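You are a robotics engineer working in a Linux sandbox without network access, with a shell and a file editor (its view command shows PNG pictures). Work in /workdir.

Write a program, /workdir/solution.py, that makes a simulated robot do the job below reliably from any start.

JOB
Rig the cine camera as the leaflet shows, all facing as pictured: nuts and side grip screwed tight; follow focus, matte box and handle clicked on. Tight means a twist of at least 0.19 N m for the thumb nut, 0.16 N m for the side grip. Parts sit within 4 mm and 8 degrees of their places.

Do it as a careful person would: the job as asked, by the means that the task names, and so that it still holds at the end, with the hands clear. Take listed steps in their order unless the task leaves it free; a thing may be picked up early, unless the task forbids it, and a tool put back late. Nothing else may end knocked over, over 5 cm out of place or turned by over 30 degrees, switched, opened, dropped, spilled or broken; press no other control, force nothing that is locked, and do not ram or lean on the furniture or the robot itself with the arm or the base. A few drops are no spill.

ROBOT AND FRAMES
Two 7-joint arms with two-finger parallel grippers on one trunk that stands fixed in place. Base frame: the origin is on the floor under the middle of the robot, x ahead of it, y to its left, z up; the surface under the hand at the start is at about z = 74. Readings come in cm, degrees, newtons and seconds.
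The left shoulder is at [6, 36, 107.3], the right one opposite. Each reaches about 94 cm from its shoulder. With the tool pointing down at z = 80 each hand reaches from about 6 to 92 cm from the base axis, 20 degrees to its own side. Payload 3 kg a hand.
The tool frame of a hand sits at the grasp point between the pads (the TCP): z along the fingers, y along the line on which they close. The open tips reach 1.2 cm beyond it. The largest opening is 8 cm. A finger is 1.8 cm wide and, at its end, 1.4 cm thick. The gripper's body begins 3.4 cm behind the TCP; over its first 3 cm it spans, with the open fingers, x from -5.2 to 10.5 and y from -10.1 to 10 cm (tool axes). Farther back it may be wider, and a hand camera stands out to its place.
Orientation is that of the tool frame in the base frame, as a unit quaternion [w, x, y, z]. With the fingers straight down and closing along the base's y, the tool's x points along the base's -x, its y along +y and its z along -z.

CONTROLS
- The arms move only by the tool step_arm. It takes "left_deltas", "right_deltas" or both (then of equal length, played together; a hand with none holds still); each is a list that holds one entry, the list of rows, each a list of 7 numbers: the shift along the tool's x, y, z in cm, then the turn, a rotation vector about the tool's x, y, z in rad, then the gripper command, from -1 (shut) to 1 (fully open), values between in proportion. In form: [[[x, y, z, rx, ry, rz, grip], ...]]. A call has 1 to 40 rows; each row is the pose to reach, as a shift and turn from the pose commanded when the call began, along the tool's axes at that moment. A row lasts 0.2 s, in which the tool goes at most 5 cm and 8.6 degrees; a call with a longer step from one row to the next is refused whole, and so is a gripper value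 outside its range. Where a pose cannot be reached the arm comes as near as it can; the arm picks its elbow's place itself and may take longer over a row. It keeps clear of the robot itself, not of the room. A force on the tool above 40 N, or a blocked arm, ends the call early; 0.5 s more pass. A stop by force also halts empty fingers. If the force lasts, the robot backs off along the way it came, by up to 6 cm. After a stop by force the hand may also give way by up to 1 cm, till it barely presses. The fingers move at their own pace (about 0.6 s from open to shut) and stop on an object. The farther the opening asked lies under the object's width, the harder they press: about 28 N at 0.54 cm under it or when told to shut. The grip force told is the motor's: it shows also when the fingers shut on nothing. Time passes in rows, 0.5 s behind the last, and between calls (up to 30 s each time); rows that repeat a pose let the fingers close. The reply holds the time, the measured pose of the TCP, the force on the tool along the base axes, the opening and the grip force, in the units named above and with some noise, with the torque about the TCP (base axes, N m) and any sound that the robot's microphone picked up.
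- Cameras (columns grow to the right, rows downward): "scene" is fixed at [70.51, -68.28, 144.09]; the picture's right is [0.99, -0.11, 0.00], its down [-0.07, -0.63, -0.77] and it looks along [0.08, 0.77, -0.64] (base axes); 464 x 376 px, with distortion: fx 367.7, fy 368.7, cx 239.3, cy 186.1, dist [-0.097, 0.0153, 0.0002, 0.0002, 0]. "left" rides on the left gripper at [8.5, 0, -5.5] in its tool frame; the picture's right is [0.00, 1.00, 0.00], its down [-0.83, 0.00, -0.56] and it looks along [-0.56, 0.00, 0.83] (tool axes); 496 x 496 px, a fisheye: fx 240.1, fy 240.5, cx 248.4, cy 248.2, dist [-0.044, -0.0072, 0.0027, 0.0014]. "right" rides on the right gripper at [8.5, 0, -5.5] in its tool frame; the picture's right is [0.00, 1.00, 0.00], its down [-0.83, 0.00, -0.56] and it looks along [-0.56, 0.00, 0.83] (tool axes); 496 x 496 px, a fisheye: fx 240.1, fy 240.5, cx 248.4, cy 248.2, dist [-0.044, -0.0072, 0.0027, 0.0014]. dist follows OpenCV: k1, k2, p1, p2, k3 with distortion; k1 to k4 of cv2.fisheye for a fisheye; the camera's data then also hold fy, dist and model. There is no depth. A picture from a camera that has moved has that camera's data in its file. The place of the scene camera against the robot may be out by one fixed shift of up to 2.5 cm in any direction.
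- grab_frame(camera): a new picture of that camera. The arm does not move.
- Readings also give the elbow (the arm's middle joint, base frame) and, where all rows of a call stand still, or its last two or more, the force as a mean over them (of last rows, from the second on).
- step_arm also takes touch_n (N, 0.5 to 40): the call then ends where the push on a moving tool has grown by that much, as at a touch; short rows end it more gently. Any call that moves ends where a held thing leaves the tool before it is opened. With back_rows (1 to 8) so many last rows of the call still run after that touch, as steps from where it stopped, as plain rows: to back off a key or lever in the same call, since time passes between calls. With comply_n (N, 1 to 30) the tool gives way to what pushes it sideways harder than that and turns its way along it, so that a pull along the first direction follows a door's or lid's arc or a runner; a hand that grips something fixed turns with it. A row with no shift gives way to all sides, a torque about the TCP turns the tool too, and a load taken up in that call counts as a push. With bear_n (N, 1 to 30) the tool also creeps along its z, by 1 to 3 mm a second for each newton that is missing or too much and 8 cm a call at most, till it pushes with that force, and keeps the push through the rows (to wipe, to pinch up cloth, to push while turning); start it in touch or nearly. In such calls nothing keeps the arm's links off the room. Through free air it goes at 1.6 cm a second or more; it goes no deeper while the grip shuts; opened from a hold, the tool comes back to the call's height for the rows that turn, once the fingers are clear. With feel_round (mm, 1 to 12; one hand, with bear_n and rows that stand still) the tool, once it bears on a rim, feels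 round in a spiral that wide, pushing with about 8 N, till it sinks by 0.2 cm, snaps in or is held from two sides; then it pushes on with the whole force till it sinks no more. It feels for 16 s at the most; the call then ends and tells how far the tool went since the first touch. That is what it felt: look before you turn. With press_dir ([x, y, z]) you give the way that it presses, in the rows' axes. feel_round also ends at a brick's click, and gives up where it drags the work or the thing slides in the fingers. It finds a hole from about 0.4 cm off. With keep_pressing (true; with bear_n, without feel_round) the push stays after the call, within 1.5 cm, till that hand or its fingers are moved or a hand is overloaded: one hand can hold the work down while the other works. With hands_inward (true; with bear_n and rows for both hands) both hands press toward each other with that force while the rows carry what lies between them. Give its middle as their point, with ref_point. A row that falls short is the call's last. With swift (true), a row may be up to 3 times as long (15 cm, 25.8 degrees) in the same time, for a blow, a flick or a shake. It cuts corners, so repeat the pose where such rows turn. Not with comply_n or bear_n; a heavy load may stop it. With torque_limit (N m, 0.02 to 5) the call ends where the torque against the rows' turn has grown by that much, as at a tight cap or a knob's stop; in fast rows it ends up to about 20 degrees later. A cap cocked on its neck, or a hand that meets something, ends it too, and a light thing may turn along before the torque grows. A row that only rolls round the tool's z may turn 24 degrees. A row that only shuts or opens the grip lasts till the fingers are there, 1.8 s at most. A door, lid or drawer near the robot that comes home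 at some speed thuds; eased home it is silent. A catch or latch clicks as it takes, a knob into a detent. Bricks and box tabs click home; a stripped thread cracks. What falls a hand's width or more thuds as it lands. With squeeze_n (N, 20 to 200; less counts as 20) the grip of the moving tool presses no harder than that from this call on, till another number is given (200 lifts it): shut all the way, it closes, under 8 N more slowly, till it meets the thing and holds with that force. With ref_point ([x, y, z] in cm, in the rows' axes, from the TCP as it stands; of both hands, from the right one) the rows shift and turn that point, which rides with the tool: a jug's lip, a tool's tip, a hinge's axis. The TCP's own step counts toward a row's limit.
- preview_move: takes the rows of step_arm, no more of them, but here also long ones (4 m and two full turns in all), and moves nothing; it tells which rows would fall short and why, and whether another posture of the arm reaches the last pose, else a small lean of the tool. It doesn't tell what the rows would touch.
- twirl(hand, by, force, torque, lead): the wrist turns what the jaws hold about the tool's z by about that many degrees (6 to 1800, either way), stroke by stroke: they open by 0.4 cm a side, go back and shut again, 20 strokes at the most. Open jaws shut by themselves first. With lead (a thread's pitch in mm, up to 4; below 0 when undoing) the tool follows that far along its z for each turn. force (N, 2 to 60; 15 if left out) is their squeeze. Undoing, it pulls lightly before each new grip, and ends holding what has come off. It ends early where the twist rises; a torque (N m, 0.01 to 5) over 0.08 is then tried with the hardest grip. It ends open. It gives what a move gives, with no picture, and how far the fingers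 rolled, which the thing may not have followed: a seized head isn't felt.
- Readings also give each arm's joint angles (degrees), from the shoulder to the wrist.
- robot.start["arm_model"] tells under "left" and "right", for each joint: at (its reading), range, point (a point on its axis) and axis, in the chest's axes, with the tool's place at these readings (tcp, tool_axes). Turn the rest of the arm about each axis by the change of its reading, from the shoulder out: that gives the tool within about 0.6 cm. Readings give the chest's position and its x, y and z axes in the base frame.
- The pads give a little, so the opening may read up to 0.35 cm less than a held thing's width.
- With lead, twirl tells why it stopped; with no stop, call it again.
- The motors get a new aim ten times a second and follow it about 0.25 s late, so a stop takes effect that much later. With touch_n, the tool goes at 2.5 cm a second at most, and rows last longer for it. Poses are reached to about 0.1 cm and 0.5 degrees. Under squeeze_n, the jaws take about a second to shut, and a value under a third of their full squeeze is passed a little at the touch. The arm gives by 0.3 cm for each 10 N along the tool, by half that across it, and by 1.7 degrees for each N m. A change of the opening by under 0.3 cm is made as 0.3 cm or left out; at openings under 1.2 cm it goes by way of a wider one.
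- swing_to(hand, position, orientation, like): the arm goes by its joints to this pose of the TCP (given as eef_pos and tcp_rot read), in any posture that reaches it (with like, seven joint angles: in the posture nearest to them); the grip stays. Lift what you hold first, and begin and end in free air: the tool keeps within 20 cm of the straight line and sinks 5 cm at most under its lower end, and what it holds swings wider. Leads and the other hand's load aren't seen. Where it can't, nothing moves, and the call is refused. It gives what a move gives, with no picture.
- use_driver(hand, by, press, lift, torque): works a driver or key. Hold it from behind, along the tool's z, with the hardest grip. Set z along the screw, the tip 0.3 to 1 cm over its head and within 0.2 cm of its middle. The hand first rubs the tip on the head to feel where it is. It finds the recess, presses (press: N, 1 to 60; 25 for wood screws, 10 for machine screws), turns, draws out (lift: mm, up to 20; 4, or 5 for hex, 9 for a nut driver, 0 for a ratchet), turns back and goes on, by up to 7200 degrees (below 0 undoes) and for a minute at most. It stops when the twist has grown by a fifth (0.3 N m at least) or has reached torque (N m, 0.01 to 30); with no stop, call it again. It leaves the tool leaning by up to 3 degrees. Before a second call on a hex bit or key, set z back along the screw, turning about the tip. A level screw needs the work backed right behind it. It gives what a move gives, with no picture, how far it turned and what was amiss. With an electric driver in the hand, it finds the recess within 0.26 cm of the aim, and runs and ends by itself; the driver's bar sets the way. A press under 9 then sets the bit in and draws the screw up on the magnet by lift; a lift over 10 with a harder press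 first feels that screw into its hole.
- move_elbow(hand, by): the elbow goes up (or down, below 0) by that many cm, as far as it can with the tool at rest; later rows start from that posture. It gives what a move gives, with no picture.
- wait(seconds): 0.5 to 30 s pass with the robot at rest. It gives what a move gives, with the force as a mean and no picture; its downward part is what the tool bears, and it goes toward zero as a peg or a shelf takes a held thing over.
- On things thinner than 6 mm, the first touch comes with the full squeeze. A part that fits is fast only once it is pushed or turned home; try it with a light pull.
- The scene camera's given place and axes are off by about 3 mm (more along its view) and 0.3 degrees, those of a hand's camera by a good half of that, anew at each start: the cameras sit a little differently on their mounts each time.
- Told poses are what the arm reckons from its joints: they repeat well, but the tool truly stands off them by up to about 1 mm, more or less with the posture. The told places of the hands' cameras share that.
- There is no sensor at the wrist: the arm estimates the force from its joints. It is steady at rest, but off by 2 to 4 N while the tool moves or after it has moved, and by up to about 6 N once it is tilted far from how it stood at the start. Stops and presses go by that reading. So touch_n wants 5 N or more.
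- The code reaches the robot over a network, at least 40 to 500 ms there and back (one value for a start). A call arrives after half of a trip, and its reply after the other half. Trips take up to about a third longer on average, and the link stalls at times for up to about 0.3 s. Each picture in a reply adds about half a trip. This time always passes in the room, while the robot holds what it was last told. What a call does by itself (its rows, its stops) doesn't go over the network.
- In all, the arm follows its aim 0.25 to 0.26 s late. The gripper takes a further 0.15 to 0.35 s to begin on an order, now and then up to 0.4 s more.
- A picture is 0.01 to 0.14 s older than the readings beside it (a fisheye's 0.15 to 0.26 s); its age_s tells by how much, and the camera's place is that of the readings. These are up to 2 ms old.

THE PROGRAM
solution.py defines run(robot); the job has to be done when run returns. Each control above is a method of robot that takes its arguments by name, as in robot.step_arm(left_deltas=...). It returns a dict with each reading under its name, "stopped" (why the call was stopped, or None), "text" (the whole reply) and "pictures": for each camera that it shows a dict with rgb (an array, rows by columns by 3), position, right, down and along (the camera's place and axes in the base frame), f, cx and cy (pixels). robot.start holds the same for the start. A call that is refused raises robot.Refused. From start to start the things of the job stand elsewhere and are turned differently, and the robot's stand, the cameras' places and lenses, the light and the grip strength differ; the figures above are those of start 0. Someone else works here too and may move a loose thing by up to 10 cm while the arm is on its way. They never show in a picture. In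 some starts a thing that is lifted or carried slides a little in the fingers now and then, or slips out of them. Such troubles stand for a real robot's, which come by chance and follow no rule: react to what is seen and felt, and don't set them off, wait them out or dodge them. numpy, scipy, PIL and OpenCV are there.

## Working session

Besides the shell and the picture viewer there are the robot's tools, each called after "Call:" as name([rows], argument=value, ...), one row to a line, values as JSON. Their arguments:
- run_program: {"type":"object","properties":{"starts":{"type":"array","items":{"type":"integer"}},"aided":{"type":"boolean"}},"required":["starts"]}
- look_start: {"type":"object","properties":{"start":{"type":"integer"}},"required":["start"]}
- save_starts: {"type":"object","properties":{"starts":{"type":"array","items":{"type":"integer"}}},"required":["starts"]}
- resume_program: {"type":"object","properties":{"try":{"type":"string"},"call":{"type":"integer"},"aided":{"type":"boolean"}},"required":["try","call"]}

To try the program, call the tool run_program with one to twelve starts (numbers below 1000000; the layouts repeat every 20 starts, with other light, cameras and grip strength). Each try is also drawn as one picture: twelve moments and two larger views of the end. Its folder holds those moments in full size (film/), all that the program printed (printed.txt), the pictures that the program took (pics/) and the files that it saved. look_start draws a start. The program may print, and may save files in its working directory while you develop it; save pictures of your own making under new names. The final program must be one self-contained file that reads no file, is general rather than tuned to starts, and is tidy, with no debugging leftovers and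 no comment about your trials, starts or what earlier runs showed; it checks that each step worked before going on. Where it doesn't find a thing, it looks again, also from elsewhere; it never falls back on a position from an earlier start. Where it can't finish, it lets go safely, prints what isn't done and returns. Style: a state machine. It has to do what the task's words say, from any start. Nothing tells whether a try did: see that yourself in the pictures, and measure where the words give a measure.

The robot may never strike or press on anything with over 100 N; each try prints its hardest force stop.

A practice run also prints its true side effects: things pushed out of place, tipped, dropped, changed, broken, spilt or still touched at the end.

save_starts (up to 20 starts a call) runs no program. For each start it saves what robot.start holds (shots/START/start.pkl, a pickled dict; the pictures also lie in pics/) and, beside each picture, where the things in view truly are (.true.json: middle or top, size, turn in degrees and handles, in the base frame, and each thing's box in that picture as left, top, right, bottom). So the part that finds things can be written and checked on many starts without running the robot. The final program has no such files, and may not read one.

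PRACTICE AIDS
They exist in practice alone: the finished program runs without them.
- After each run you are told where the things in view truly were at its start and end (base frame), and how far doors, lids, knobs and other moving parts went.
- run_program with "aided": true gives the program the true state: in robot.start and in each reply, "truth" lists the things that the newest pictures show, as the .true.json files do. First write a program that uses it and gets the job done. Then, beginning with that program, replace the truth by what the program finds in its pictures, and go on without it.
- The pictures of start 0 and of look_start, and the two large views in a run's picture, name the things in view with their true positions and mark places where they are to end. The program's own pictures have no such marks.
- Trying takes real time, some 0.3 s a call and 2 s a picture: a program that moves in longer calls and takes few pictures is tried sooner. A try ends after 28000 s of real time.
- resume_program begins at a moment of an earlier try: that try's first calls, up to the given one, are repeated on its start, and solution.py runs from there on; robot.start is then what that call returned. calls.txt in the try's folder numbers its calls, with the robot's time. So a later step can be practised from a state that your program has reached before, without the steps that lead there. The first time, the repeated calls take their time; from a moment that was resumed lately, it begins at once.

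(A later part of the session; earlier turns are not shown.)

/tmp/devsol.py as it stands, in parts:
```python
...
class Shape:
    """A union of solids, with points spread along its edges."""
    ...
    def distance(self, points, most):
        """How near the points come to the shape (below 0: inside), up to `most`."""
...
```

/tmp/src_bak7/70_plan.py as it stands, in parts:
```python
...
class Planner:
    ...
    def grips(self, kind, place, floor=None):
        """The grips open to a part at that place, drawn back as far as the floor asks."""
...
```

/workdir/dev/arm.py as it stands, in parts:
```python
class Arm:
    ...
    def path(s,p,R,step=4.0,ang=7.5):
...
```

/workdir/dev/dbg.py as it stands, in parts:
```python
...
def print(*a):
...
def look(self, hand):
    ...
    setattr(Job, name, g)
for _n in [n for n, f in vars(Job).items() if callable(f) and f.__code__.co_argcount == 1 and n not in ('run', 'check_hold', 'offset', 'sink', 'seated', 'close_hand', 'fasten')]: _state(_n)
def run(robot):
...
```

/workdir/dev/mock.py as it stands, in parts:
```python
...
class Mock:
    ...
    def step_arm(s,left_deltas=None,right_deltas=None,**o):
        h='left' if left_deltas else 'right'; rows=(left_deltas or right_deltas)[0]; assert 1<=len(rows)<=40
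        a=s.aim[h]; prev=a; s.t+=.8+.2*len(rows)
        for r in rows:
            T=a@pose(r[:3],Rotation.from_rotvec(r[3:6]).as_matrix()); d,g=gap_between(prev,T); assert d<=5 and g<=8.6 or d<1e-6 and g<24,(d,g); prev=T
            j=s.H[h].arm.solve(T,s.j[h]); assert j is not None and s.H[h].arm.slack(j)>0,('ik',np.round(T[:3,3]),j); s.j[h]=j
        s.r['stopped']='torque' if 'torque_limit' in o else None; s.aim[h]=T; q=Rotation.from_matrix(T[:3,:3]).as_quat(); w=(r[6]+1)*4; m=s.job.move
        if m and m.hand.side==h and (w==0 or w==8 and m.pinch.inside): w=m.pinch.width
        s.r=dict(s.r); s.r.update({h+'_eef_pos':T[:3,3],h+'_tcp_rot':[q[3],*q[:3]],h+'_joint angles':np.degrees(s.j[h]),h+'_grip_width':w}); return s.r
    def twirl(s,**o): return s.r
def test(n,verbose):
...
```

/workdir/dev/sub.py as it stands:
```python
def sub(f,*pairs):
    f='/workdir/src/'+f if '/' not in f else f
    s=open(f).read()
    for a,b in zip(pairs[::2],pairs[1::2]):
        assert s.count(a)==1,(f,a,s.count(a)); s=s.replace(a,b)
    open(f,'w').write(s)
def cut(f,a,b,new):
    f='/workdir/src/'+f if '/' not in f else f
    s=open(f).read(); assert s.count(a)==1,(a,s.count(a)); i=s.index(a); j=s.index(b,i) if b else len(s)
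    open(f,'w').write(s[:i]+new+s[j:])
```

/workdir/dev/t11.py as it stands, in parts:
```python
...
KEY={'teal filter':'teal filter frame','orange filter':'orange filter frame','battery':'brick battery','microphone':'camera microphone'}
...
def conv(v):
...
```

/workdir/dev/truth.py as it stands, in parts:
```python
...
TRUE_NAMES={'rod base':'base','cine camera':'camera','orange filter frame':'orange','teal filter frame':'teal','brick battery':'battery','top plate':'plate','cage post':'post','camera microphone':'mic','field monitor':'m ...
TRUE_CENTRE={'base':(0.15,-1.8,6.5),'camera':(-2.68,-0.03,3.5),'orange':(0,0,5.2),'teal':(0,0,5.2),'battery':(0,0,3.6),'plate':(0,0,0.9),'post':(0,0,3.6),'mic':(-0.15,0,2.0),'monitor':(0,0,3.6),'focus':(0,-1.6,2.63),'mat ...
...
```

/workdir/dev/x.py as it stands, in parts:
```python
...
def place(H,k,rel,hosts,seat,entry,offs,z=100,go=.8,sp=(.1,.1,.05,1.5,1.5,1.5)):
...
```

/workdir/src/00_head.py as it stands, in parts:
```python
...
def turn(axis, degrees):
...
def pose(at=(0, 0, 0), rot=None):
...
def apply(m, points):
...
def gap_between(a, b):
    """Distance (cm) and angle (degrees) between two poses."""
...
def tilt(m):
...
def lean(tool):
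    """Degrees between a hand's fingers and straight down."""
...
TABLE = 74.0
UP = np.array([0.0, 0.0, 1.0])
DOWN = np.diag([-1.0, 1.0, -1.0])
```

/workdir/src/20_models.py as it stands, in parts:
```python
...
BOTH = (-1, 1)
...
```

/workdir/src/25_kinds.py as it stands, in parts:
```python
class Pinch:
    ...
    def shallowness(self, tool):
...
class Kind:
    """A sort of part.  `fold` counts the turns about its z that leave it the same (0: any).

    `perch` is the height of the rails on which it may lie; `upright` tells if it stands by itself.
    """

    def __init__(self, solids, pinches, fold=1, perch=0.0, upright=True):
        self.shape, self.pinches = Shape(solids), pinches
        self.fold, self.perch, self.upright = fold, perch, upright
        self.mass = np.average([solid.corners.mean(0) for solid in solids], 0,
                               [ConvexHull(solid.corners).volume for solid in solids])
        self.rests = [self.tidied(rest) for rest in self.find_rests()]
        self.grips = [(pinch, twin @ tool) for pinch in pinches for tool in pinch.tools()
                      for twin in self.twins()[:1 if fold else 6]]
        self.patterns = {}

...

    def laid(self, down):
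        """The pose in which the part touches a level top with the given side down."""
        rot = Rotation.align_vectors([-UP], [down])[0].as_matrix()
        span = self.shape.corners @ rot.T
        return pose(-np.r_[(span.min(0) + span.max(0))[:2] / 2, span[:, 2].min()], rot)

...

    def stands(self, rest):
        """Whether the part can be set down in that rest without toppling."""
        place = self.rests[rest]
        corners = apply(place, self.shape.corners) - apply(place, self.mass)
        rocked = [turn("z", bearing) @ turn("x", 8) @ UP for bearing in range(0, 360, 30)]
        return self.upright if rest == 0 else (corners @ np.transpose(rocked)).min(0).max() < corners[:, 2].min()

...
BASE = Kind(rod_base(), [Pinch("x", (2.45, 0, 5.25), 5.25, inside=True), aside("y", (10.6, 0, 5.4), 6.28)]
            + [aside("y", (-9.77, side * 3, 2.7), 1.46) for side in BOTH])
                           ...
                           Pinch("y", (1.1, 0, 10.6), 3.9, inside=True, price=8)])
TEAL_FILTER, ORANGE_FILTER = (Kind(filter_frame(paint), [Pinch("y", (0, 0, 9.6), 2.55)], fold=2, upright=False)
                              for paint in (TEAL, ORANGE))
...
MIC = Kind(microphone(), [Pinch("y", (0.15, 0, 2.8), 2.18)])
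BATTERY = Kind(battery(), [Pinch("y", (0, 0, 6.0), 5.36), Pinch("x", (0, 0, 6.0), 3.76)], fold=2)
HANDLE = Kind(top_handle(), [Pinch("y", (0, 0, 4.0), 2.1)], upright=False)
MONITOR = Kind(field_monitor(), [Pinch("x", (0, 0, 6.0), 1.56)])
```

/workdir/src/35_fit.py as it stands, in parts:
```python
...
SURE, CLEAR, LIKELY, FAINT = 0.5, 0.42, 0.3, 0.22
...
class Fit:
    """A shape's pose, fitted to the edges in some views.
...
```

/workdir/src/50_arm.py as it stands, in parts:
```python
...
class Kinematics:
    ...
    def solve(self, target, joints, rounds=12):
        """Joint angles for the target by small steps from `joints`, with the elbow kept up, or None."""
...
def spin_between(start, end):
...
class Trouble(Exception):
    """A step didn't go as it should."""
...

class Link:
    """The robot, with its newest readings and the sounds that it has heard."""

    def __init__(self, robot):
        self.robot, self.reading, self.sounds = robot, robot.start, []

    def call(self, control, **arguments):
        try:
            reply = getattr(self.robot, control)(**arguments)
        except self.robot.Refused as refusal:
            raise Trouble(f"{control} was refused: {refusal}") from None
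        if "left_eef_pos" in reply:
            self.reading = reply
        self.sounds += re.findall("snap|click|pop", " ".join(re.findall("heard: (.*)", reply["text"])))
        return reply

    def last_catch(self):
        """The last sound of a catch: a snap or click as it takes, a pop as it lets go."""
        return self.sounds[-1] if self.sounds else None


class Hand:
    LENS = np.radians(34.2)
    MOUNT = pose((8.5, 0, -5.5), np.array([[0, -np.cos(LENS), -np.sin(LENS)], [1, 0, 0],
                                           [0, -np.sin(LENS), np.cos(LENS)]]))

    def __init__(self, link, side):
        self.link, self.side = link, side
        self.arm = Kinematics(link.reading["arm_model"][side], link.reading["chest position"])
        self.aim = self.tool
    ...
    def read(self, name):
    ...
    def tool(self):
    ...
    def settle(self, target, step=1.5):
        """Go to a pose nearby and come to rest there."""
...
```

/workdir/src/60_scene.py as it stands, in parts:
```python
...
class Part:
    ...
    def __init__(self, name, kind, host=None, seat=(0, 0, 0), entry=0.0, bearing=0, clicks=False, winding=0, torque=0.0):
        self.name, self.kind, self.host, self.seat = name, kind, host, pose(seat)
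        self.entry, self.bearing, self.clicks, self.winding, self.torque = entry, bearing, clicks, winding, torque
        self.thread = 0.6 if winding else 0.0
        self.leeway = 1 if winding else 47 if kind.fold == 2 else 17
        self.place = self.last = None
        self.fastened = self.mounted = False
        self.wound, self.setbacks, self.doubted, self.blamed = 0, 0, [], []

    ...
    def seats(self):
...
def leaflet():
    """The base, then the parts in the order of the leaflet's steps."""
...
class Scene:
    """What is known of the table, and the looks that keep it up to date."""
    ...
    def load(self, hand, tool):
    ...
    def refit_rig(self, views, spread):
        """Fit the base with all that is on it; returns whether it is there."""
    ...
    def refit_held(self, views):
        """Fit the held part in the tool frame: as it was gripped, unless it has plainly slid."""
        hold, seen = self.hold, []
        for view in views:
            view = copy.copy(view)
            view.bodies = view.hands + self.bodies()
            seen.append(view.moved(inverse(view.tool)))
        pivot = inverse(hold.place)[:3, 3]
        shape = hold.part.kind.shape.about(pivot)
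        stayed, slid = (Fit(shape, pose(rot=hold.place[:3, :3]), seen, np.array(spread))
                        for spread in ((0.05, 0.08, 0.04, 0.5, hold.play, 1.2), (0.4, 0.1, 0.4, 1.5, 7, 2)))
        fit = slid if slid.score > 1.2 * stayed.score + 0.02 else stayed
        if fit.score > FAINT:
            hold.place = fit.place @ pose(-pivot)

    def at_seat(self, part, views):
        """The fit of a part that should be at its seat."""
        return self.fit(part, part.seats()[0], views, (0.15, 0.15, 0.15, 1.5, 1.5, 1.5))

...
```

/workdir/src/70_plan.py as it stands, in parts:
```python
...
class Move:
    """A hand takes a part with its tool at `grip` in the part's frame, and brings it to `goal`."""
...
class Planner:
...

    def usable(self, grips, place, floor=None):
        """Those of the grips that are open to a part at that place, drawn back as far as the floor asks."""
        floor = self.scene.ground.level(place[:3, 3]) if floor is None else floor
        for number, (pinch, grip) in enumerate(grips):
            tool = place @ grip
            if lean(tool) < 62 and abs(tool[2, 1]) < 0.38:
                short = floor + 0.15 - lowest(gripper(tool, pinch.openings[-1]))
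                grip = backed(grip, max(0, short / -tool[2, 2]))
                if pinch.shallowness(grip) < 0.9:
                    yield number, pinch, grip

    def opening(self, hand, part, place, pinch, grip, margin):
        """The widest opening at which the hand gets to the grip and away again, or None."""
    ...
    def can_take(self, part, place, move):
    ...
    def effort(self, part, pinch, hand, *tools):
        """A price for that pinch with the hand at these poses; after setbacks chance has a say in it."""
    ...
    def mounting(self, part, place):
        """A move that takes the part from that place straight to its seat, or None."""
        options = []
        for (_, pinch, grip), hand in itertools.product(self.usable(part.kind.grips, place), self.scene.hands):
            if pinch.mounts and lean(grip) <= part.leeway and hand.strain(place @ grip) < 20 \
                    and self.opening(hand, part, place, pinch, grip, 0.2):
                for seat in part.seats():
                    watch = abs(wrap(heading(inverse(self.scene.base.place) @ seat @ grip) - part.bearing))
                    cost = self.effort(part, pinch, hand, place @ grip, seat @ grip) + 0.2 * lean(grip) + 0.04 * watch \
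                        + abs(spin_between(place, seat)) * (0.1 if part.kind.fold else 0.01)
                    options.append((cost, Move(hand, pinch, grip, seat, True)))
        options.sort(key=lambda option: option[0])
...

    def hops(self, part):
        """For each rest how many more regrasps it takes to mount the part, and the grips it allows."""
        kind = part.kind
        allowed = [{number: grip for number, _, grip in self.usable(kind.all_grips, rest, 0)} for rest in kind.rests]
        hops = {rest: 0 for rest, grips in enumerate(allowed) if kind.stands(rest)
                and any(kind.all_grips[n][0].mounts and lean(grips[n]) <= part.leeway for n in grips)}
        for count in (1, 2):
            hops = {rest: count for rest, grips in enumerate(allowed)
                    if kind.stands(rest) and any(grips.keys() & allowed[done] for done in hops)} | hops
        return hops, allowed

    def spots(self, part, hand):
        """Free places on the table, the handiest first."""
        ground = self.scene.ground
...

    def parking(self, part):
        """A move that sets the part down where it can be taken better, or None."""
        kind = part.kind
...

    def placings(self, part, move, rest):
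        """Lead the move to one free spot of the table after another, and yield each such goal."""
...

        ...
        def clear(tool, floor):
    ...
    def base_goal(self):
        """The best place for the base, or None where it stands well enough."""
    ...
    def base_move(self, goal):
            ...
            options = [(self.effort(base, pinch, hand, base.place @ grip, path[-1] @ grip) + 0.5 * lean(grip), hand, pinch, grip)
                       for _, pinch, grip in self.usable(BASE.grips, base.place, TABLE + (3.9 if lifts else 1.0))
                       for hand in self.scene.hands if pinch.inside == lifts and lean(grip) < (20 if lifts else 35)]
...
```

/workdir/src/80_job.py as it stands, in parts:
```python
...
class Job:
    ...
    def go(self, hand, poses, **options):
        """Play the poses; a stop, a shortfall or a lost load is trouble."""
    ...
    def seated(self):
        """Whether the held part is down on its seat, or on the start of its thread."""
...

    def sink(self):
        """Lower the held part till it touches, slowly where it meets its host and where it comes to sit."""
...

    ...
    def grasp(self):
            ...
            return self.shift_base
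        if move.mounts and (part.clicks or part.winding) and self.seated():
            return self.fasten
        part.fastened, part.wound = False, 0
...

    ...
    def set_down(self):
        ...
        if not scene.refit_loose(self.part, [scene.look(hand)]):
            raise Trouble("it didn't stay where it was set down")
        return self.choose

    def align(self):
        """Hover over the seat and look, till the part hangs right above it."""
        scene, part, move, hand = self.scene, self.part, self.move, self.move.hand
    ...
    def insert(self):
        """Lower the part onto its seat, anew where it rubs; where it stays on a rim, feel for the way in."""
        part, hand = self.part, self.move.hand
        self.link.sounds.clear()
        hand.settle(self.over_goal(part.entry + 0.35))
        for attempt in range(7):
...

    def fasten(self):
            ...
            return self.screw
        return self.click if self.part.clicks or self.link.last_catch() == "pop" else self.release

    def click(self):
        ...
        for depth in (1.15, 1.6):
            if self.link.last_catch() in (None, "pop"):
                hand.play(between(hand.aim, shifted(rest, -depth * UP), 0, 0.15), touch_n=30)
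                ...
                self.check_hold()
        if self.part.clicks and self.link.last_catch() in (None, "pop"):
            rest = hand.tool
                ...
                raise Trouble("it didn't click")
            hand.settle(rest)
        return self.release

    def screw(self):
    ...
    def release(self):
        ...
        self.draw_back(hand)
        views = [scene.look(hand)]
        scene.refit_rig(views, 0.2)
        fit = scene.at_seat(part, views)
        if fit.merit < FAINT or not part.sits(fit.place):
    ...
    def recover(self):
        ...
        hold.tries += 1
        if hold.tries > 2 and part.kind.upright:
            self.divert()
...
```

```bash
cd /workdir; python3 - <<'E'
import sys; sys.path.insert(0,'dev')
from sub import *
cut('60_scene.py','        stayed, slid = (Fit','    def at_seat','''        rot, down = hold.place[:3, :3], -hold.hand.tool[2, :3]
        stayed = Fit(shape, pose(rot=rot), seen, np.array([0.05, 0.08, 0.04, 0.5, hold.play, 1.2]))
        slid = max((Fit(shape, pose(way * down, rot), seen[-1:], np.array([0.4, 0.1, 0.4, 1.5, 7, 2]))
                    for way in ((0,) if stayed.score > SURE else (0, 1, 2, 3))), key=lambda fit: fit.score)
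        fit = slid if slid.score > 1.25 * stayed.score + 0.03 else stayed
        if fit.score > FAINT:
            hold.place = fit.place @ pose(-pivot)

''')
E
cat > dev/t13.py <<'E'
# refit_held on logged views: t13.py RUNGLOB [maxscore]
from sv import *
import rv,re,glob
from t11 import conv,KEY
class H: pass
for d in sorted(glob.glob('/workdir/runs/'+sys.argv[1])):
    run=d.split('/')[-1]; L=open(d+'/log.txt').read().split('\n'); k=None; ks=[]
    for l in L:
        if l.startswith(('ALIGN','SET_DOWN')): ks=[]
        m=re.search(r'view (\d+) ',l)
        if m: ks=ks[-1:]+[int(m[1])]
        m=re.search(r'refit_held (.*?) (0\.\d+) ',l)
        if m and float(m[2])<float(sys.argv[2]):
            raw=[rv.load(run,k) for k in ks]; v=raw[-1]; sc=Scene.__new__(Scene); sc.parts=v.parts; h=sc.hold=H(); h.part=v.held; h.place=v.d['hold'][1]; h.play=2; h.hand=H(); h.hand.tool=v.tool
            fs=[]; F0=Fit.__init__
            def I(s,*a): F0(s,*a); fs.append(s)
            Fit.__init__=I; b=h.place; sc.refit_held([conv(x) for x in raw]); Fit.__init__=F0
            key=TRUE_NAMES[KEY.get(h.part.name,h.part.name)]; c=apply(v.tool@h.place,TRUE_CENTRE[key])
            e=min((c-t['centre'] for t in v.truth if TRUE_NAMES.get(t['name'])==key),key=np.linalg.norm,default=None)
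            print(run,ks,h.part.name,' '.join('%.2f'%f.score for f in fs),'moved %.2f %.1f'%gap_between(b,h.place),'err',None if e is None else np.round(e,2))
E
export OMP_NUM_THREADS=1 OPENBLAS_NUM_THREADS=1; python3 dev/t13.py '02[68]_start*' 0.45
```

```text
026_start13 [14] follow focus 0.38 0.38 0.39 0.21 0.20 moved 0.03 0.6 err [-0.09  0.08 -0.06]
026_start13 [14, 15] follow focus 0.32 0.33 0.33 0.14 0.16 moved 0.07 0.2 err [-0.08 -0.    0.05]
026_start16 [50] thumb nut 0.40 0.42 0.43 0.18 0.16 moved 0.03 0.4 err [ 0.07  0.05 -0.04]
026_start17 [26] follow focus 0.34 0.44 0.44 0.26 0.18 moved 0.03 0.3 err [-0.05  0.04  0.02]
026_start17 [26, 27] follow focus 0.36 0.44 0.44 0.34 0.15 moved 0.08 0.4 err [-0.07  0.    0.01]
026_start17 [93] microphone 0.39 0.60 0.60 0.34 0.30 moved 0.35 5.7 err [ 0.01 -0.26  0.05]
026_start18 [17] follow focus 0.41 0.44 0.44 0.23 0.19 moved 0.08 0.4 err [-0.11  0.05 -0.05]
026_start18 [17, 18] follow focus 0.44 0.44 0.48 0.39 0.17 moved 0.04 0.5 err [-0.21  0.07 -0.01]
026_start3 [14] follow focus 0.37 0.37 0.37 0.31 0.22 moved 0.07 0.3 err [-0.01  0.07  0.04]
026_start3 [14, 15] follow focus 0.43 0.46 0.47 0.25 0.18 moved 0.03 0.1 err [-0.03  0.04 -0.  ]
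026_start4 [14, 15] follow focus 0.40 0.32 0.30 0.23 0.19 moved 0.03 0.2 err [-0.22 -0.07 -0.04]
026_start8 [46] cine camera 0.40 0.41 0.41 0.20 0.12 moved 0.08 0.3 err [ 0.04  0.07 -0.05]
026_start8 [77] top plate 0.39 0.60 0.60 0.57 0.19 moved 0.37 0.5 err [ 0.01  0.   -0.08]
028_start11 [14] follow focus 0.44 0.42 0.42 0.35 0.22 moved 0.04 0.2 err [-0.11 -0.04  0.04]
028_start11 [14, 15] follow focus 0.37 0.45 0.44 0.35 0.17 moved 0.03 0.1 err [-0.06 -0.02  0.1 ]
028_start12 [14] follow focus 0.34 0.33 0.33 0.25 0.19 moved 0.03 0.2 err [-0.05  0.05 -0.01]
028_start12 [14, 15] follow focus 0.39 0.46 0.45 0.16 0.12 moved 0.03 0.1 err [-0.07  0.06 -0.05]
028_start15 [28] follow focus 0.39 0.40 0.41 0.26 0.20 moved 0.08 0.4 err [0.01 0.05 0.01]
028_start15 [28, 29] follow focus 0.40 0.42 0.42 0.34 0.14 moved 0.05 0.5 err [0.01 0.02 0.13]
028_start15 [67] top plate 0.24 0.55 0.55 0.55 0.18 moved 0.63 1.1 err [ 0.07 -0.04  0.06]
028_start19 [30] cine camera 0.19 0.37 0.62 0.62 0.62 moved 2.06 0.5 err [-0.07 -0.03 -0.12]
028_start19 [30, 31] cine camera 0.35 0.60 0.60 0.59 0.36 moved 0.85 4.0 err [-0.12 -0.02  0.01]
028_start19 [83] field monitor 0.22 0.31 0.66 0.66 0.65 moved 2.50 1.5 err [ 0.14  0.02 -0.17]
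028_start19 [84] field monitor 0.32 0.66 0.64 0.62 0.59 moved 1.44 6.9 err [ 0.06 -0.03 -0.21]
028_start3 [14] follow focus 0.40 0.47 0.39 0.28 0.20 moved 0.03 0.3 err [0.05 0.05 0.02]
028_start3 [14, 15] follow focus 0.42 0.45 0.45 0.39 0.14 moved 0.05 0.2 err [0.   0.06 0.02]
028_start34 [14] follow focus 0.41 0.41 0.42 0.31 0.17 moved 0.02 0.2 err [-0.13 -0.03  0.03]
028_start34 [14, 15] follow focus 0.34 0.35 0.35 0.25 0.16 moved 0.06 0.2 err [-0.08 -0.01  0.11]
028_start7 [14] follow focus 0.39 0.45 0.46 0.36 0.25 moved 0.08 0.4 err [-0.04  0.05  0.  ]
028_start7 [14, 15] follow focus 0.40 0.38 0.38 0.24 0.19 moved 0.05 0.5 err [-0.1  -0.06  0.08]
```

```bash
cd /workdir; python3 - <<'E'
import sys; sys.path.insert(0,'dev')
from sub import *
cut('50_arm.py','class Link:','class Hand:','''class Link:
    """The robot, with its newest readings and the last sound of a catch: a snap as it takes, a pop as it lets go."""

    def __init__(self, robot):
        self.robot, self.reading, self.catch = robot, robot.start, None

    def call(self, control, **arguments):
        try:
            reply = getattr(self.robot, control)(**arguments)
        except self.robot.Refused as refusal:
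            raise Trouble(f"{control} was refused: {refusal}") from None
        if "left_eef_pos" in reply:
            self.reading = reply
        for sound in re.findall("snap|click|pop", " ".join(re.findall("heard: (.*)", reply["text"]))):
            self.catch = "pop" if sound == "pop" else "snap"
        return reply


''')
sub('80_job.py','        self.link.sounds.clear()\n','',
'''        if move.mounts and (part.clicks or part.winding) and self.seated():
''','''        if not self.sprung():
            self.link.catch = None
        if move.mounts and (part.clicks or part.winding or self.sprung()) and self.seated():
''',
'''    def sink(self):''','''    def sprung(self):
        """Whether the catch of the part, or of what it sits on, was heard to spring open."""
        return self.link.catch == "pop" and (self.part.clicks or self.part.host.clicks)

    def sink(self):''',
'self.part.clicks or self.link.last_catch() == "pop" else','self.part.clicks or self.sprung() else',
'if self.link.last_catch() in (None, "pop"):','if self.link.catch != "snap":',
'if self.part.clicks and self.link.last_catch() in (None, "pop"):','if self.part.clicks and self.link.catch != "snap":',
'''            hand.settle(rest)
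''','''            hand.settle(rest)
            self.link.catch = "snap"
''',
'''        views = [scene.look(hand)]
        scene.refit_rig(views, 0.2)
''','''        if self.sprung():
            part.fastened = False
            raise Trouble("a catch has sprung open")
        views = [scene.look(hand)]
        scene.refit_rig(views, 0.2)
''')
sub('/workdir/dev/dbg.py',"'offset', ","'offset', 'sprung', ")
sub('/workdir/dev/mock.py',"s.r=dict(s.r); s.r.update({h","s.r=dict(s.r); s.r.update({h")
E
cat > dev/t14.py <<'E'
# every rest of every kind, on the bare table or in its tray: can the planner mount it?
import mock
from mock import *
n=int(sys.argv[1]); rng=np.random.default_rng(n)
class Stop(Exception): pass
for i in map(int,sys.argv[2:]):
    K=leaflet()[i].kind
    for r,rest in enumerate(K.rests):
        if r==0 and not K.upright: continue
        moves=[]
        def HOOK(job):
            sc=job.scene; B=job.planner.base_goal()
            if B is not None: sc.base.place=B
            for p in sc.parts[:i]:
                if p.host: p.place=p.seats()[0]
                p.mounted=True
            p=sc.parts[i]; spots=job.planner.spots(p,sc.hands[int(p.place[1,3]<0)]); p.place=pose((*spots[rng.integers(len(spots))],TABLE),turn('z',rng.uniform(0,360)))@rest
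            job.part=p; del sc.parts[i+1:]; job.finish=lambda:moves.append('DONE' if p.mounted else 'FAILED'); ap=job.approach
            def approach(): m=job.move; moves.append('%s%s%.0f/%.0f>%.0f'%(m.hand.side[0],'M' if m.mounts else '',lean(job.part.place@m.grip),lean(m.goal@m.grip),tilt(m.goal))); return ap()
            job.approach=approach
        mock.HOOK=HOOK; import io,contextlib; t0=time.time()
        with contextlib.redirect_stdout(io.StringIO()) as o:
            try: test(n,False)
            except Exception as e: moves.append('EXC %r'%e)
        print(leaflet()[i].name,r,'down',np.round(-rest[2,:3],1),' '.join(moves),'%.0fs'%(time.time()-t0),flush=True)
E
export OMP_NUM_THREADS=1 OPENBLAS_NUM_THREADS=1; (timeout 550 python3 dev/t14.py 24 1 2 3 5 6 > /tmp/a.txt 2>&1 & timeout 550 python3 dev/t14.py 24 7 9 10 12 13 14 15 > /tmp/b.txt 2>&1; wait); cat /tmp/a.txt /tmp/b.txt | cut -c1-200
```

```text
follow focus 0 down [-0. -0. -1.] lM0/0>0 DONE 2s
follow focus 1 down [ 1.   0.1 -0. ] l45/45>0 lM0/0>0 DONE 3s
follow focus 2 down [-1.   0.1 -0. ] l31/60>0 lM0/0>0 DONE 2s
follow focus 3 down [0.  0.3 0.9] l50/60>90 l52/38>0 EXC AttributeError("'Mock' object has no attribute 'swing_to'") 2s
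follow focus 4 down [-0. -1. -0.] l60/30>0 lM0/0>0 DONE 2s
follow focus 5 down [ 0.  1. -0.] l45/45>0 lM0/0>0 DONE 1s
side grip 0 down [-0. -0. -1.] rM0/0>0 DONE 1s
side grip 1 down [-1. -0. -0.] r30/60>0 rM0/0>0 DONE 2s
side grip 2 down [-0. -0.  1.] r60/30>90 r30/60>0 rM0/0>0 DONE 2s
cage post 0 down [-0. -0. -1.] rM0/0>0 DONE 1s
cage post 1 down [-1. -0. -0.] FAILED 3s
cine camera 0 down [-0. -0. -1.] lM0/0>0 DONE 1s
cine camera 1 down [ 0.  1. -0.] l30/60>90 l60/30>0 EXC AttributeError("'Mock' object has no attribute 'swing_to'") 4s
cine camera 2 down [-0. -1.  0.] l45/45>90 l45/45>0 EXC AttributeError("'Mock' object has no attribute 'swing_to'") 2s
cine camera 3 down [ 0. -0.  1.] l45/45>90 l60/30>0 EXC AttributeError("'Mock' object has no attribute 'swing_to'") 2s
cine camera 4 down [ 1. -0. -0.] l45/45>0 lM0/0>0 DONE 2s
cine camera 5 down [-1. -0. -0.] l60/30>0 lM0/0>0 DONE 2s
matte box 0 down [-0. -0. -1.] lM0/0>0 DONE 1s
matte box 1 down [ 1. -0. -0.] FAILED 3s
teal filter 1 down [-1. -0. -0.] FAILED 4s
teal filter 2 down [-0. -1. -0.] FAILED 3s
teal filter 3 down [-0.  -0.7  0.7] FAILED 3s
teal filter 4 down [ 0. -0.  1.] FAILED 3s
top plate 0 down [-0. -0. -1.] rM0/0>0 DONE 1s
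top plate 1 down [-0.1 -0.1  1. ] FAILED 4s
top plate 2 down [ 1. -0. -0.] FAILED 3s
top plate 3 down [-1. -0. -0.] FAILED 2s
top plate 4 down [ 0.  1. -0.] r60/30>0 rM0/0>0 DONE 1s
top plate 5 down [-0. -1. -0.] r45/45>0 rM0/0>0 DONE 1s
thumb nut 0 down [-0. -0. -1.] rM0/0>0 DONE 1s
thumb nut 1 down [-0. -0.  1.] FAILED 3s
thumb nut 2 down [-1. -0. -0.] FAILED 2s
microphone 0 down [-0. -0. -1.] rM0/0>0 DONE 1s
microphone 1 down [ 0.  1. -0.] r38/52>0 rM0/0>0 DONE 2s
microphone 2 down [ 0. -1. -0.] r45/45>0 rM0/0>0 EXC AttributeError("'Mock' object has no attribute 'swing_to'") 1s
microphone 3 down [ 0.  -0.3  0.9] r45/45>90 r45/1>46 rM31/15>0 DONE 3s
```

```bash
cd /workdir; tail -3 /tmp/b.txt; python3 - <<'E'
import re,glob
for d in sorted(glob.glob('runs/0[12][0-9]_start*')):
    try: L=open(d+'/log.txt').read().split('\n')
    except: continue
    ev=[]; st=''; n=0; lastw=None; t0=0
    for i,l in enumerate(L):
        m=re.match(r'([A-Z_]+): (.*) t(\d+)',l)
        if m: st=m[1]; part=m[2]; n+=st=='GRASP'; t0=int(m[3]) if st=='GRASP' else t0
        if 'left the tool' in l: ev.append('DROP %s %s grasp%d t%s z%s'%(part,st,n,re.search(r' t(\d+)',l)[1],re.search(r', ([\d.]+)\] w',l)[1]))
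        m=re.search(r'refit_held (.*?) 0\.\d+ .*moved \[(.*?)\]',l)
        if m and eval(m[2])[2]<-.25: ev.append('slide %s %.1f grasp%d t%d'%(m[1],eval(m[2])[2],n,t0))
        if 'no longer where' in l or "didn't close" in l: ev.append('moved? %s grasp%d'%(part,n))
    print(d[5:],n,'; '.join(ev))
E
```

```text
microphone 1 down [ 0.  1. -0.] r38/52>0 rM0/0>0 DONE 2s
microphone 2 down [ 0. -1. -0.] r45/45>0 rM0/0>0 EXC AttributeError("'Mock' object has no attribute 'swing_to'") 1s
microphone 3 down [ 0.  -0.3  0.9] r45/45>90 r45/1>46 rM31/15>0 DONE 3s
020_start21 5 DROP side grip ALIGN grasp5 t375 z94.47; moved? side grip grasp5
020_start22 10 moved? cage post grasp5
020_start24 6 DROP side grip ALIGN grasp5 t379 z91.86; DROP side grip ALIGN grasp6 t481 z91.39
020_start39 6 DROP side grip ALIGN grasp5 t404 z94.31; moved? side grip grasp6; DROP side grip SURVEY grasp6 t462 z95.23
021_start25 17 moved? field monitor grasp16
021_start26 17 moved? thumb nut grasp11
021_start27 12 moved? follow focus grasp1; moved? matte box grasp8; DROP top plate ALIGN grasp12 t572 z91.91
021_start31 19 
022_start27 17 slide battery -1.5 grasp15 t1096
022_start29 3 
022_start32 18 
022_start35 20 moved? thumb nut grasp15
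023_start20 19 moved? follow focus grasp2
023_start21 18 
023_start29 19 
023_start38 5 moved? follow focus grasp2; moved? follow focus grasp3; moved? follow focus grasp4; moved? follow focus grasp5
024_start21 0 
025_start21 0 
026_start10 19 DROP top plate ALIGN grasp11 t501 z90.73
026_start13 17 
026_start16 17 
026_start17 19 DROP follow focus ALIGN grasp3 t145 z90.34; DROP top plate ALIGN grasp12 t623 z90.26; slide microphone -0.3 grasp16 t1059
026_start18 18 moved? orange filter grasp10
026_start3 10 moved? top plate grasp10
026_start4 17 moved? thumb nut grasp11; moved? thumb nut grasp11
026_start8 18 moved? orange filter grasp10; slide top plate -0.3 grasp12 t710
027_start3 0 
028_start11 17 
028_start12 18 
028_start15 20 DROP follow focus GRASP grasp3 t126 z81.0; slide top plate -0.6 grasp14 t654
028_start19 18 slide cine camera -1.3 grasp7 t426; slide cine camera -0.8 grasp7 t426; DROP cine camera ALIGN grasp7 t448 z86.93; slide field monitor -1.2 grasp18 t1166; slide field monitor -1.1 grasp18 t1166
028_start2 18 moved? thumb nut grasp12
028_start3 17 
028_start34 17 
028_start5 17 
028_start6 18 
028_start7 19 DROP battery ALIGN grasp16 t1070 z92.91
```

```bash
cd /workdir; python3 - <<'E'
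import sys; sys.path.insert(0,'dev')
from sub import *
sub('/workdir/dev/mock.py','    def twirl(s,**o): return s.r','''    def swing_to(s,hand,position,orientation,like):
        h=hand; T=s.aim[h]=pose(position,DOWN); s.j[h]=s.H[h].arm.solve(T,np.radians(like)); s.r=dict(s.r); s.r.update({h+'_eef_pos':T[:3,3],h+'_tcp_rot':orientation,h+'_joint angles':np.degrees(s.j[h])}); return s.r''')
sub('/workdir/dev/t14.py',"tilt(m.goal))); return ap()","tilt(m.goal))); assert len(moves)<8; return ap()")
E
export OMP_NUM_THREADS=1 OPENBLAS_NUM_THREADS=1; (timeout 250 python3 dev/t14.py 24 12 13 > /tmp/a.txt 2>&1 & timeout 250 python3 dev/t14.py 24 14 15 > /tmp/b.txt 2>&1; wait); cat /tmp/a.txt /tmp/b.txt | cut -c1-200
```

```text
microphone 0 down [-0. -0. -1.] rM0/0>0 DONE 2s
microphone 1 down [ 0.  1. -0.] r38/52>0 rM0/0>0 DONE 3s
microphone 2 down [ 0. -1. -0.] r45/45>0 rM0/0>0 DONE 2s
microphone 3 down [ 0.  -0.3  0.9] r34/38>90 r7/7>90 r7/7>90 r7/7>90 r7/7>90 r7/7>90 r7/7>90 r7/7>90 EXC AssertionError() 4s
microphone 4 down [0.  0.3 0.9] r35/37>90 r1/1>90 r1/1>90 r1/1>90 r1/1>90 r1/1>90 r1/1>90 r1/1>90 EXC AssertionError() 4s
microphone 5 down [-0.6 -0.  -0.8] rM37/0>0 DONE 1s
microphone 6 down [ 0.7 -0.  -0.7] rM31/15>0 DONE 1s
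microphone 7 down [-1. -0. -0.] r30/23>37 rM37/0>0 DONE 1s
microphone 8 down [ 1. -0. -0.] r22/22>46 rM31/15>0 DONE 2s
battery 0 down [-0. -0. -1.] lM0/0>0 DONE 1s
battery 1 down [-1. -0. -0.] FAILED 29s
battery 2 down [-0. -1. -0.] FAILED 56s
battery 3 down [ 0. -0.  1.] FAILED 44s
top handle 1 down [-0.  1. -0.] r38/52>83 r53/58>28 rM28/0>0 DONE 5s
top handle 2 down [-0. -1.  0.] r52/39>83 r60/51>28 rM28/0>0 DONE 3s
top handle 3 down [-0.1 -0.   1. ] r53/52>83 r53/58>28 rM28/0>0 DONE 2s
top handle 4 down [-0.5 -0.  -0.9] rM28/0>0 DONE 1s
top handle 5 down [ 1.  -0.  -0.1] r60/51>28 rM28/0>0 EXC AssertionError(('ik', array([ 57., -51.,  79.]), array([-1.15535257,  0.66548671,  0.72975105,  2.43280525, -0.05360369,
       -0.04608159,  2.08081655]))) 1s
top handle 6 down [-1. -0. -0.] r30/32>28 rM28/0>0 DONE 2s
field monitor 0 down [-0. -0. -1.] rM0/0>0 DONE 1s
field monitor 1 down [ 1.  -0.   0.1] FAILED 4s
field monitor 2 down [-1.  -0.   0.1] FAILED 3s
field monitor 3 down [ 0. -0.  1.] r30/60>90 r30/33>27 rM27/0>0 DONE 2s
field monitor 4 down [-0.  -0.5 -0.9] rM27/0>0 DONE 1s
field monitor 5 down [ 0.   0.5 -0.9] rM27/0>0 DONE 1s
field monitor 6 down [-0. -1. -0.] r30/33>27 rM27/0>0 DONE 2s
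field monitor 7 down [ 0.  1. -0.] r30/33>27 rM27/0>0 DONE 2s
```

```bash
cd /workdir; cat > dev/t15.py <<'E'
import mock
from mock import *
n,i,r=map(int,sys.argv[1:4]); rng=np.random.default_rng(n)
def HOOK(job):
    sc=job.scene; pl=job.planner; B=pl.base_goal()
    if B is not None: sc.base.place=B
    for p in sc.parts[:i]:
        if p.host: p.place=p.seats()[0]
        p.mounted=True
    p=sc.parts[i]; K=p.kind; spots=pl.spots(p,sc.hands[int(p.place[1,3]<0)]); p.place=pose((*spots[rng.integers(len(spots))],TABLE),turn('z',rng.uniform(0,360)))@K.rests[r]
    del sc.parts[i+1:]
    hops,allowed=pl.hops(p); print(hops,[len(a) for a in allowed],len(K.all_grips)); us=list(pl.usable(K.all_grips,p.place)); print('usable',len(us),[sum(n in allowed[k] for n,_,_ in us) for k in range(len(allowed))])
    for name in('can_take','can_leave','mounting'):
        def w(f,name=name):
            def g(*a): r=f(*a); C[name,bool(r)]=C.get((name,bool(r)),0)+1; return r
            return g
        setattr(pl,name,w(getattr(pl,name)))
    print(pl.parking(p),C); sys.exit()
C={}; mock.HOOK=HOOK; test(n,False)
E
export OMP_NUM_THREADS=1 OPENBLAS_NUM_THREADS=1; for a in "13 1" "15 1" "6 1" "7 1" "9 1" "10 1"; do python3 dev/t15.py 24 $a | tail -3; done
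```

```text
{0: 0, 1: 0, 2: 0, 3: 1} [789, 664, 737, 712] 3662
usable 664 [55, 664, 35, 54]
None {('can_take', True): 516, ('can_leave', True): 325, ('can_leave', False): 571, ('can_take', False): 506, ('mounting', False): 325}
{0: 0, 3: 2, 4: 0, 5: 0, 6: 1, 7: 1} [514, 48, 48, 431, 495, 503, 482, 502] 1693
usable 48 [0, 48, 0, 0, 0, 0, 0, 0]
None {}
{0: 0, 2: 1, 3: 0} [16, 18, 53, 14, 24, 26, 83] 193
usable 18 [0, 18, 0, 0, 0, 0, 0]
None {}
{} [440, 0, 311, 289, 416] 1417
usable 0 [0, 0, 0, 0, 0]
None {}
{0: 0} [44, 122, 407, 407, 556, 468] 1857
usable 122 [0, 122, 0, 0, 2, 28]
None {}
{0: 0} [150, 18, 76] 768
usable 18 [0, 18, 0]
None {}
```

```bash
cd /workdir; python3 - <<'E'
import sys; sys.path.insert(0,'dev')
from sub import *
sub('25_kinds.py','''    def laid(self, down):''','''    def bites(self, pinch, tool):
        """Whether the pads, drawn back as they are, still get hold of the part inside their rims."""
        pads = (itertools.product(np.linspace(-0.7, 0.7, 6), [side * (pinch.width / 2 - 0.08)], np.linspace(-0.25, 0.95, 6))
                for side in BOTH)
        return pinch.shallowness(tool) < 0.9 or pinch.shallowness(tool) < 2.2 and not pinch.inside \\
            and all(self.shape.distance(apply(tool, list(pad)), 0.01) < 0 for pad in pads)

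    def laid(self, down):''',
'''    `perch` is the height of the rails on which it may lie; `upright` tells if it stands by itself.
''','''    `perch` is the height of the rails on which it may lie.
''','fold=1, perch=0.0, upright=True):','fold=1, perch=0.0):','''        self.shape, self.pinches = Shape(solids), pinches
        self.fold, self.perch, self.upright = fold, perch, upright
''','''        self.shape, self.pinches, self.fold, self.perch = Shape(solids), pinches, fold, perch
''',', fold=2, upright=False)',', fold=2)','2.1)], upright=False)','2.1)])',
'''    def stands(self, rest):
        """Whether the part can be set down in that rest without toppling."""''','''    def stands(self, rest, degrees=8):
        """Whether the part comes back to that rest when it is rocked by this angle."""''',
'turn("x", 8) @ UP','turn("x", degrees) @ UP','return self.upright if rest == 0 else (corners','return (corners')
sub('70_plan.py','def usable(self, grips, place, floor=None):','def usable(self, kind, grips, place, floor=None):',
'if pinch.shallowness(grip) < 0.9:','if kind.bites(pinch, grip):',
'self.usable(part.kind.grips, place)','self.usable(part.kind, part.kind.grips, place)','self.usable(BASE.grips,','self.usable(BASE, BASE.grips,',
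'+ abs(spin_between(place, seat))','+ 3 * pinch.shallowness(grip) + abs(spin_between(place, seat))')
cut('70_plan.py','    def hops(self','    def spots','''    def hops(self, part):
        """For each rest how many more regrasps it takes to mount the part, and the grips it allows."""
        kind, hand = part.kind, self.scene.hands[0]
        allowed = [{number: grip for number, _, grip in self.usable(kind, kind.all_grips, rest, 0)} for rest in kind.rests]
        wanted = {number for number, (pinch, grip) in enumerate(kind.all_grips) if pinch.mounts and lean(grip) <= part.leeway
                  and any(self.opening(hand, part, seat, pinch, grip, 0.04) for seat in part.seats()[:2])}
        hops = {}
        for count in range(3):
            hops = {rest: count for rest, grips in enumerate(allowed) if kind.stands(rest, 3.5) and wanted & grips.keys()} | hops
            wanted = {number for rest in hops for number in allowed[rest]}
        return hops, allowed

''')
cut('70_plan.py','    def parking(self','    def placings','''    def regrasps(self, part, place, hops, allowed):
        """Moves that take the part from that place, each with a rest to set it down in, the best first."""
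        kind, options = part.kind, []
        prices = {rest: 20 * count + 30 * (not kind.stands(rest)) for rest, count in hops.items()}
        for number, pinch, grip in self.usable(kind, kind.all_grips, place):
            for rest, hand in itertools.product(hops, self.scene.hands):
                if number in allowed[rest]:
                    drawn = max(grip, allowed[rest][number], key=pinch.shallowness)
                    cost = prices[rest] + self.effort(part, pinch, hand, place @ drawn) \\
                        + 0.002 * lean(kind.rests[rest] @ drawn) ** 2 + 3 * pinch.shallowness(drawn)
                    options.append((cost, Move(hand, pinch, drawn, None, False), rest))
        options.sort(key=lambda option: option[0])
        return ((move, rest) for _, move, rest in options if self.can_take(part, place, move))

    def parking(self, part):
        """A move that sets the part down where it can be taken better, or None."""
        hops, allowed = self.hops(part)
        for move, rest in itertools.islice(self.regrasps(part, part.place, hops, allowed), 6):
            nearer = {other: count for other, count in hops.items() if count < hops[rest]}
            for goal in self.placings(part, move, rest):
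                if any(self.regrasps(part, goal, nearer, allowed)) if nearer else self.mounting(part, goal):
                    return move
        return None

''')
sub('80_job.py','hold.tries > 2 and part.kind.upright','hold.tries > 2 and part.kind.stands(0)',
'''            raise Trouble("it didn't stay where it was set down")
''','''            raise Trouble("it didn't stay where it was set down")
        self.part.parkings += 1
        if self.part.parkings > 4:
            raise Trouble("it still can't be mounted from where it lies")
''')
sub('60_scene.py','self.wound, self.setbacks, self.doubted, self.blamed = 0, 0, [], []','self.wound = self.setbacks = self.parkings = 0\n        self.doubted, self.blamed = [], []')
sub('/workdir/dev/t15.py','pl.usable(K.all','pl.usable(K,K.all')
sub('/workdir/dev/t14.py','if r==0 and not K.upright','if r==0 and not K.stands(0,3.5)')
E
export OMP_NUM_THREADS=1 OPENBLAS_NUM_THREADS=1; (timeout 550 python3 dev/t14.py 24 1 2 3 5 6 7 9 > /tmp/a.txt 2>&1 & timeout 550 python3 dev/t14.py 24 10 12 13 14 15 > /tmp/b.txt 2>&1; wait); cat /tmp/a.txt /tmp/b.txt | cut -c1-160
```

```text
follow focus 0 down [-0. -0. -1.] lM0/0>0 DONE 2s
follow focus 1 down [ 1.   0.1 -0. ] l45/45>0 lM0/0>0 DONE 4s
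follow focus 2 down [-1.   0.1 -0. ] l31/60>0 lM0/0>0 DONE 2s
follow focus 3 down [0.  0.3 0.9] l50/60>90 l45/45>0 lM0/0>0 DONE 2s
follow focus 4 down [-0. -1. -0.] l60/30>0 lM0/0>0 DONE 2s
follow focus 5 down [ 0.  1. -0.] l45/45>0 lM0/0>0 DONE 2s
side grip 0 down [-0. -0. -1.] rM0/0>0 DONE 1s
side grip 1 down [-1. -0. -0.] r30/60>0 rM0/0>0 DONE 2s
side grip 2 down [-0. -0.  1.] r60/30>90 r30/60>0 rM0/0>0 DONE 2s
cage post 0 down [-0. -0. -1.] rM0/0>0 DONE 2s
cage post 1 down [-1. -0. -0.] r30/60>0 rM0/0>0 DONE 2s
cine camera 0 down [-0. -0. -1.] lM0/0>0 DONE 1s
cine camera 1 down [ 0.  1. -0.] l30/60>90 l60/30>0 lM0/0>0 DONE 4s
cine camera 2 down [-0. -1.  0.] l45/45>90 l45/45>0 lM0/0>0 DONE 2s
cine camera 3 down [ 0. -0.  1.] l45/45>90 l60/30>0 lM0/0>0 DONE 2s
cine camera 4 down [ 1. -0. -0.] l45/45>0 lM0/0>0 DONE 2s
cine camera 5 down [-1. -0. -0.] l60/30>0 lM0/0>0 DONE 2s
matte box 0 down [-0. -0. -1.] lM0/0>0 DONE 1s
matte box 1 down [ 1. -0. -0.] FAILED 4s
matte box 2 down [-1. -0. -0.] l0/0>90 l60/13>43 lM58/15>0 DONE 2s
matte box 3 down [-0.7 -0.  -0.7] lM28/15>0 DONE 2s
matte box 4 down [0.2 1.  0. ] FAILED 4s
matte box 5 down [ 0.2 -1.   0. ] FAILED 4s
matte box 6 down [ 0. -0.  1.] FAILED 4s
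teal filter 0 down [-0. -0. -1.] lM0/0>0 DONE 2s
teal filter 1 down [-1. -0. -0.] l0/0>90 FAILED 4s
teal filter 2 down [-0. -1. -0.] l0/0>90 l0/0>90 l0/0>90 l0/0>90 l0/0>90 l0/0>90 l0/0>90 l8/8>90 EXC AssertionError() 5s
teal filter 3 down [-0.  -0.7  0.7] l31/15>90 l0/0>90 l0/0>90 l0/0>90 l0/0>90 l0/0>90 l7/7>90 l0/0>90 EXC AssertionError() 4s
teal filter 4 down [ 0. -0.  1.] l30/60>90 l0/0>90 l0/0>90 l0/0>90 l0/0>90 l0/0>90 l0/0>90 l15/15>90 EXC AssertionError() 4s
top plate 0 down [-0. -0. -1.] rM0/0>0 DONE 1s
top plate 1 down [-0.1 -0.1  1. ] r8/8>172 r8/8>172 r8/8>172 r8/8>172 r8/8>172 r8/8>172 r8/8>172 r8/8>172 EXC AssertionError() 6s
top plate 2 down [ 1. -0. -0.] r0/0>90 r0/0>90 r0/0>90 r0/0>90 r0/0>90 r0/0>90 r7/7>90 r0/0>90 EXC AssertionError() 5s
top plate 3 down [-1. -0. -0.] r7/7>90 r7/7>90 r7/7>90 r7/7>90 r7/7>90 r15/15>90 r15/15>90 r0/0>90 EXC AssertionError() 5s
top plate 4 down [ 0.  1. -0.] r60/30>0 rM0/0>0 DONE 2s
top plate 5 down [-0. -1. -0.] r45/45>90 r0/0>90 r0/0>90 r0/0>90 r0/0>90 r0/0>90 r0/0>90 r15/15>90 EXC AssertionError() 5s
thumb nut 0 down [-0. -0. -1.] rM0/0>0 DONE 2s
thumb nut 1 down [-0. -0.  1.] r0/0>180 r0/0>180 r0/0>180 r0/0>180 r0/0>180 r0/0>180 r0/0>180 r0/0>180 EXC AssertionError() 4s
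thumb nut 2 down [-1. -0. -0.] r0/0>90 r0/0>90 r0/0>90 r0/0>90 r0/0>90 r0/0>90 r15/15>90 r0/0>90 EXC AssertionError() 3s
microphone 0 down [-0. -0. -1.] rM0/0>0 DONE 1s
microphone 1 down [ 0.  1. -0.] r45/45>0 rM0/0>0 DONE 3s
microphone 2 down [ 0. -1. -0.] r37/53>0 rM0/0>0 DONE 2s
microphone 3 down [ 0.  -0.3  0.9] r34/38>90 r37/53>0 rM0/0>0 DONE 3s
microphone 4 down [0.  0.3 0.9] r35/37>90 r30/60>0 rM0/0>0 DONE 2s
microphone 5 down [-0.6 -0.  -0.8] rM37/0>0 DONE 1s
microphone 6 down [ 0.7 -0.  -0.7] rM31/15>0 DONE 1s
microphone 7 down [-1. -0. -0.] r30/23>37 rM37/0>0 DONE 2s
microphone 8 down [ 1. -0. -0.] r45/1>46 rM31/15>0 DONE 2s
battery 0 down [-0. -0. -1.] lM0/0>0 DONE 1s
battery 1 down [-1. -0. -0.] FAILED 103s
battery 2 down [-0. -1. -0.] l30/60>0 lM0/0>0 DONE 3s
battery 3 down [ 0. -0.  1.] FAILED 49s
top handle 1 down [-0.  1. -0.] r38/52>83 r0/0>83 r53/58>28 rM28/0>0 DONE 4s
top handle 2 down [-0. -1.  0.] r52/39>83 r53/58>28 rM28/0>0 DONE 2s
top handle 3 down [-0.1 -0.   1. ] r8/8>172 r53/52>83 r60/51>28 rM28/0>0 DONE 3s
top handle 4 down [-0.5 -0.  -0.9] rM28/0>0 DONE 1s
top handle 5 down [ 1.  -0.  -0.1] r53/58>28 rM28/0>0 DONE 2s
top handle 6 down [-1. -0. -0.] r30/32>28 rM28/0>0 DONE 1s
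field monitor 0 down [-0. -0. -1.] rM0/0>0 DONE 1s
field monitor 1 down [ 1.  -0.   0.1] r37/53>90 r30/33>27 rM27/0>0 DONE 3s
field monitor 2 down [-1.  -0.   0.1] r37/53>90 r30/33>27 rM27/0>0 DONE 2s
field monitor 3 down [ 0. -0.  1.] r45/45>90 r60/3>27 rM27/0>0 DONE 2s
field monitor 4 down [-0.  -0.5 -0.9] rM27/0>0 DONE 1s
field monitor 5 down [ 0.   0.5 -0.9] rM27/0>0 DONE 1s
field monitor 6 down [-0. -1. -0.] r30/33>27 rM27/0>0 DONE 1s
field monitor 7 down [ 0.  1. -0.] r60/3>27 rM27/0>0 DONE 1s
```

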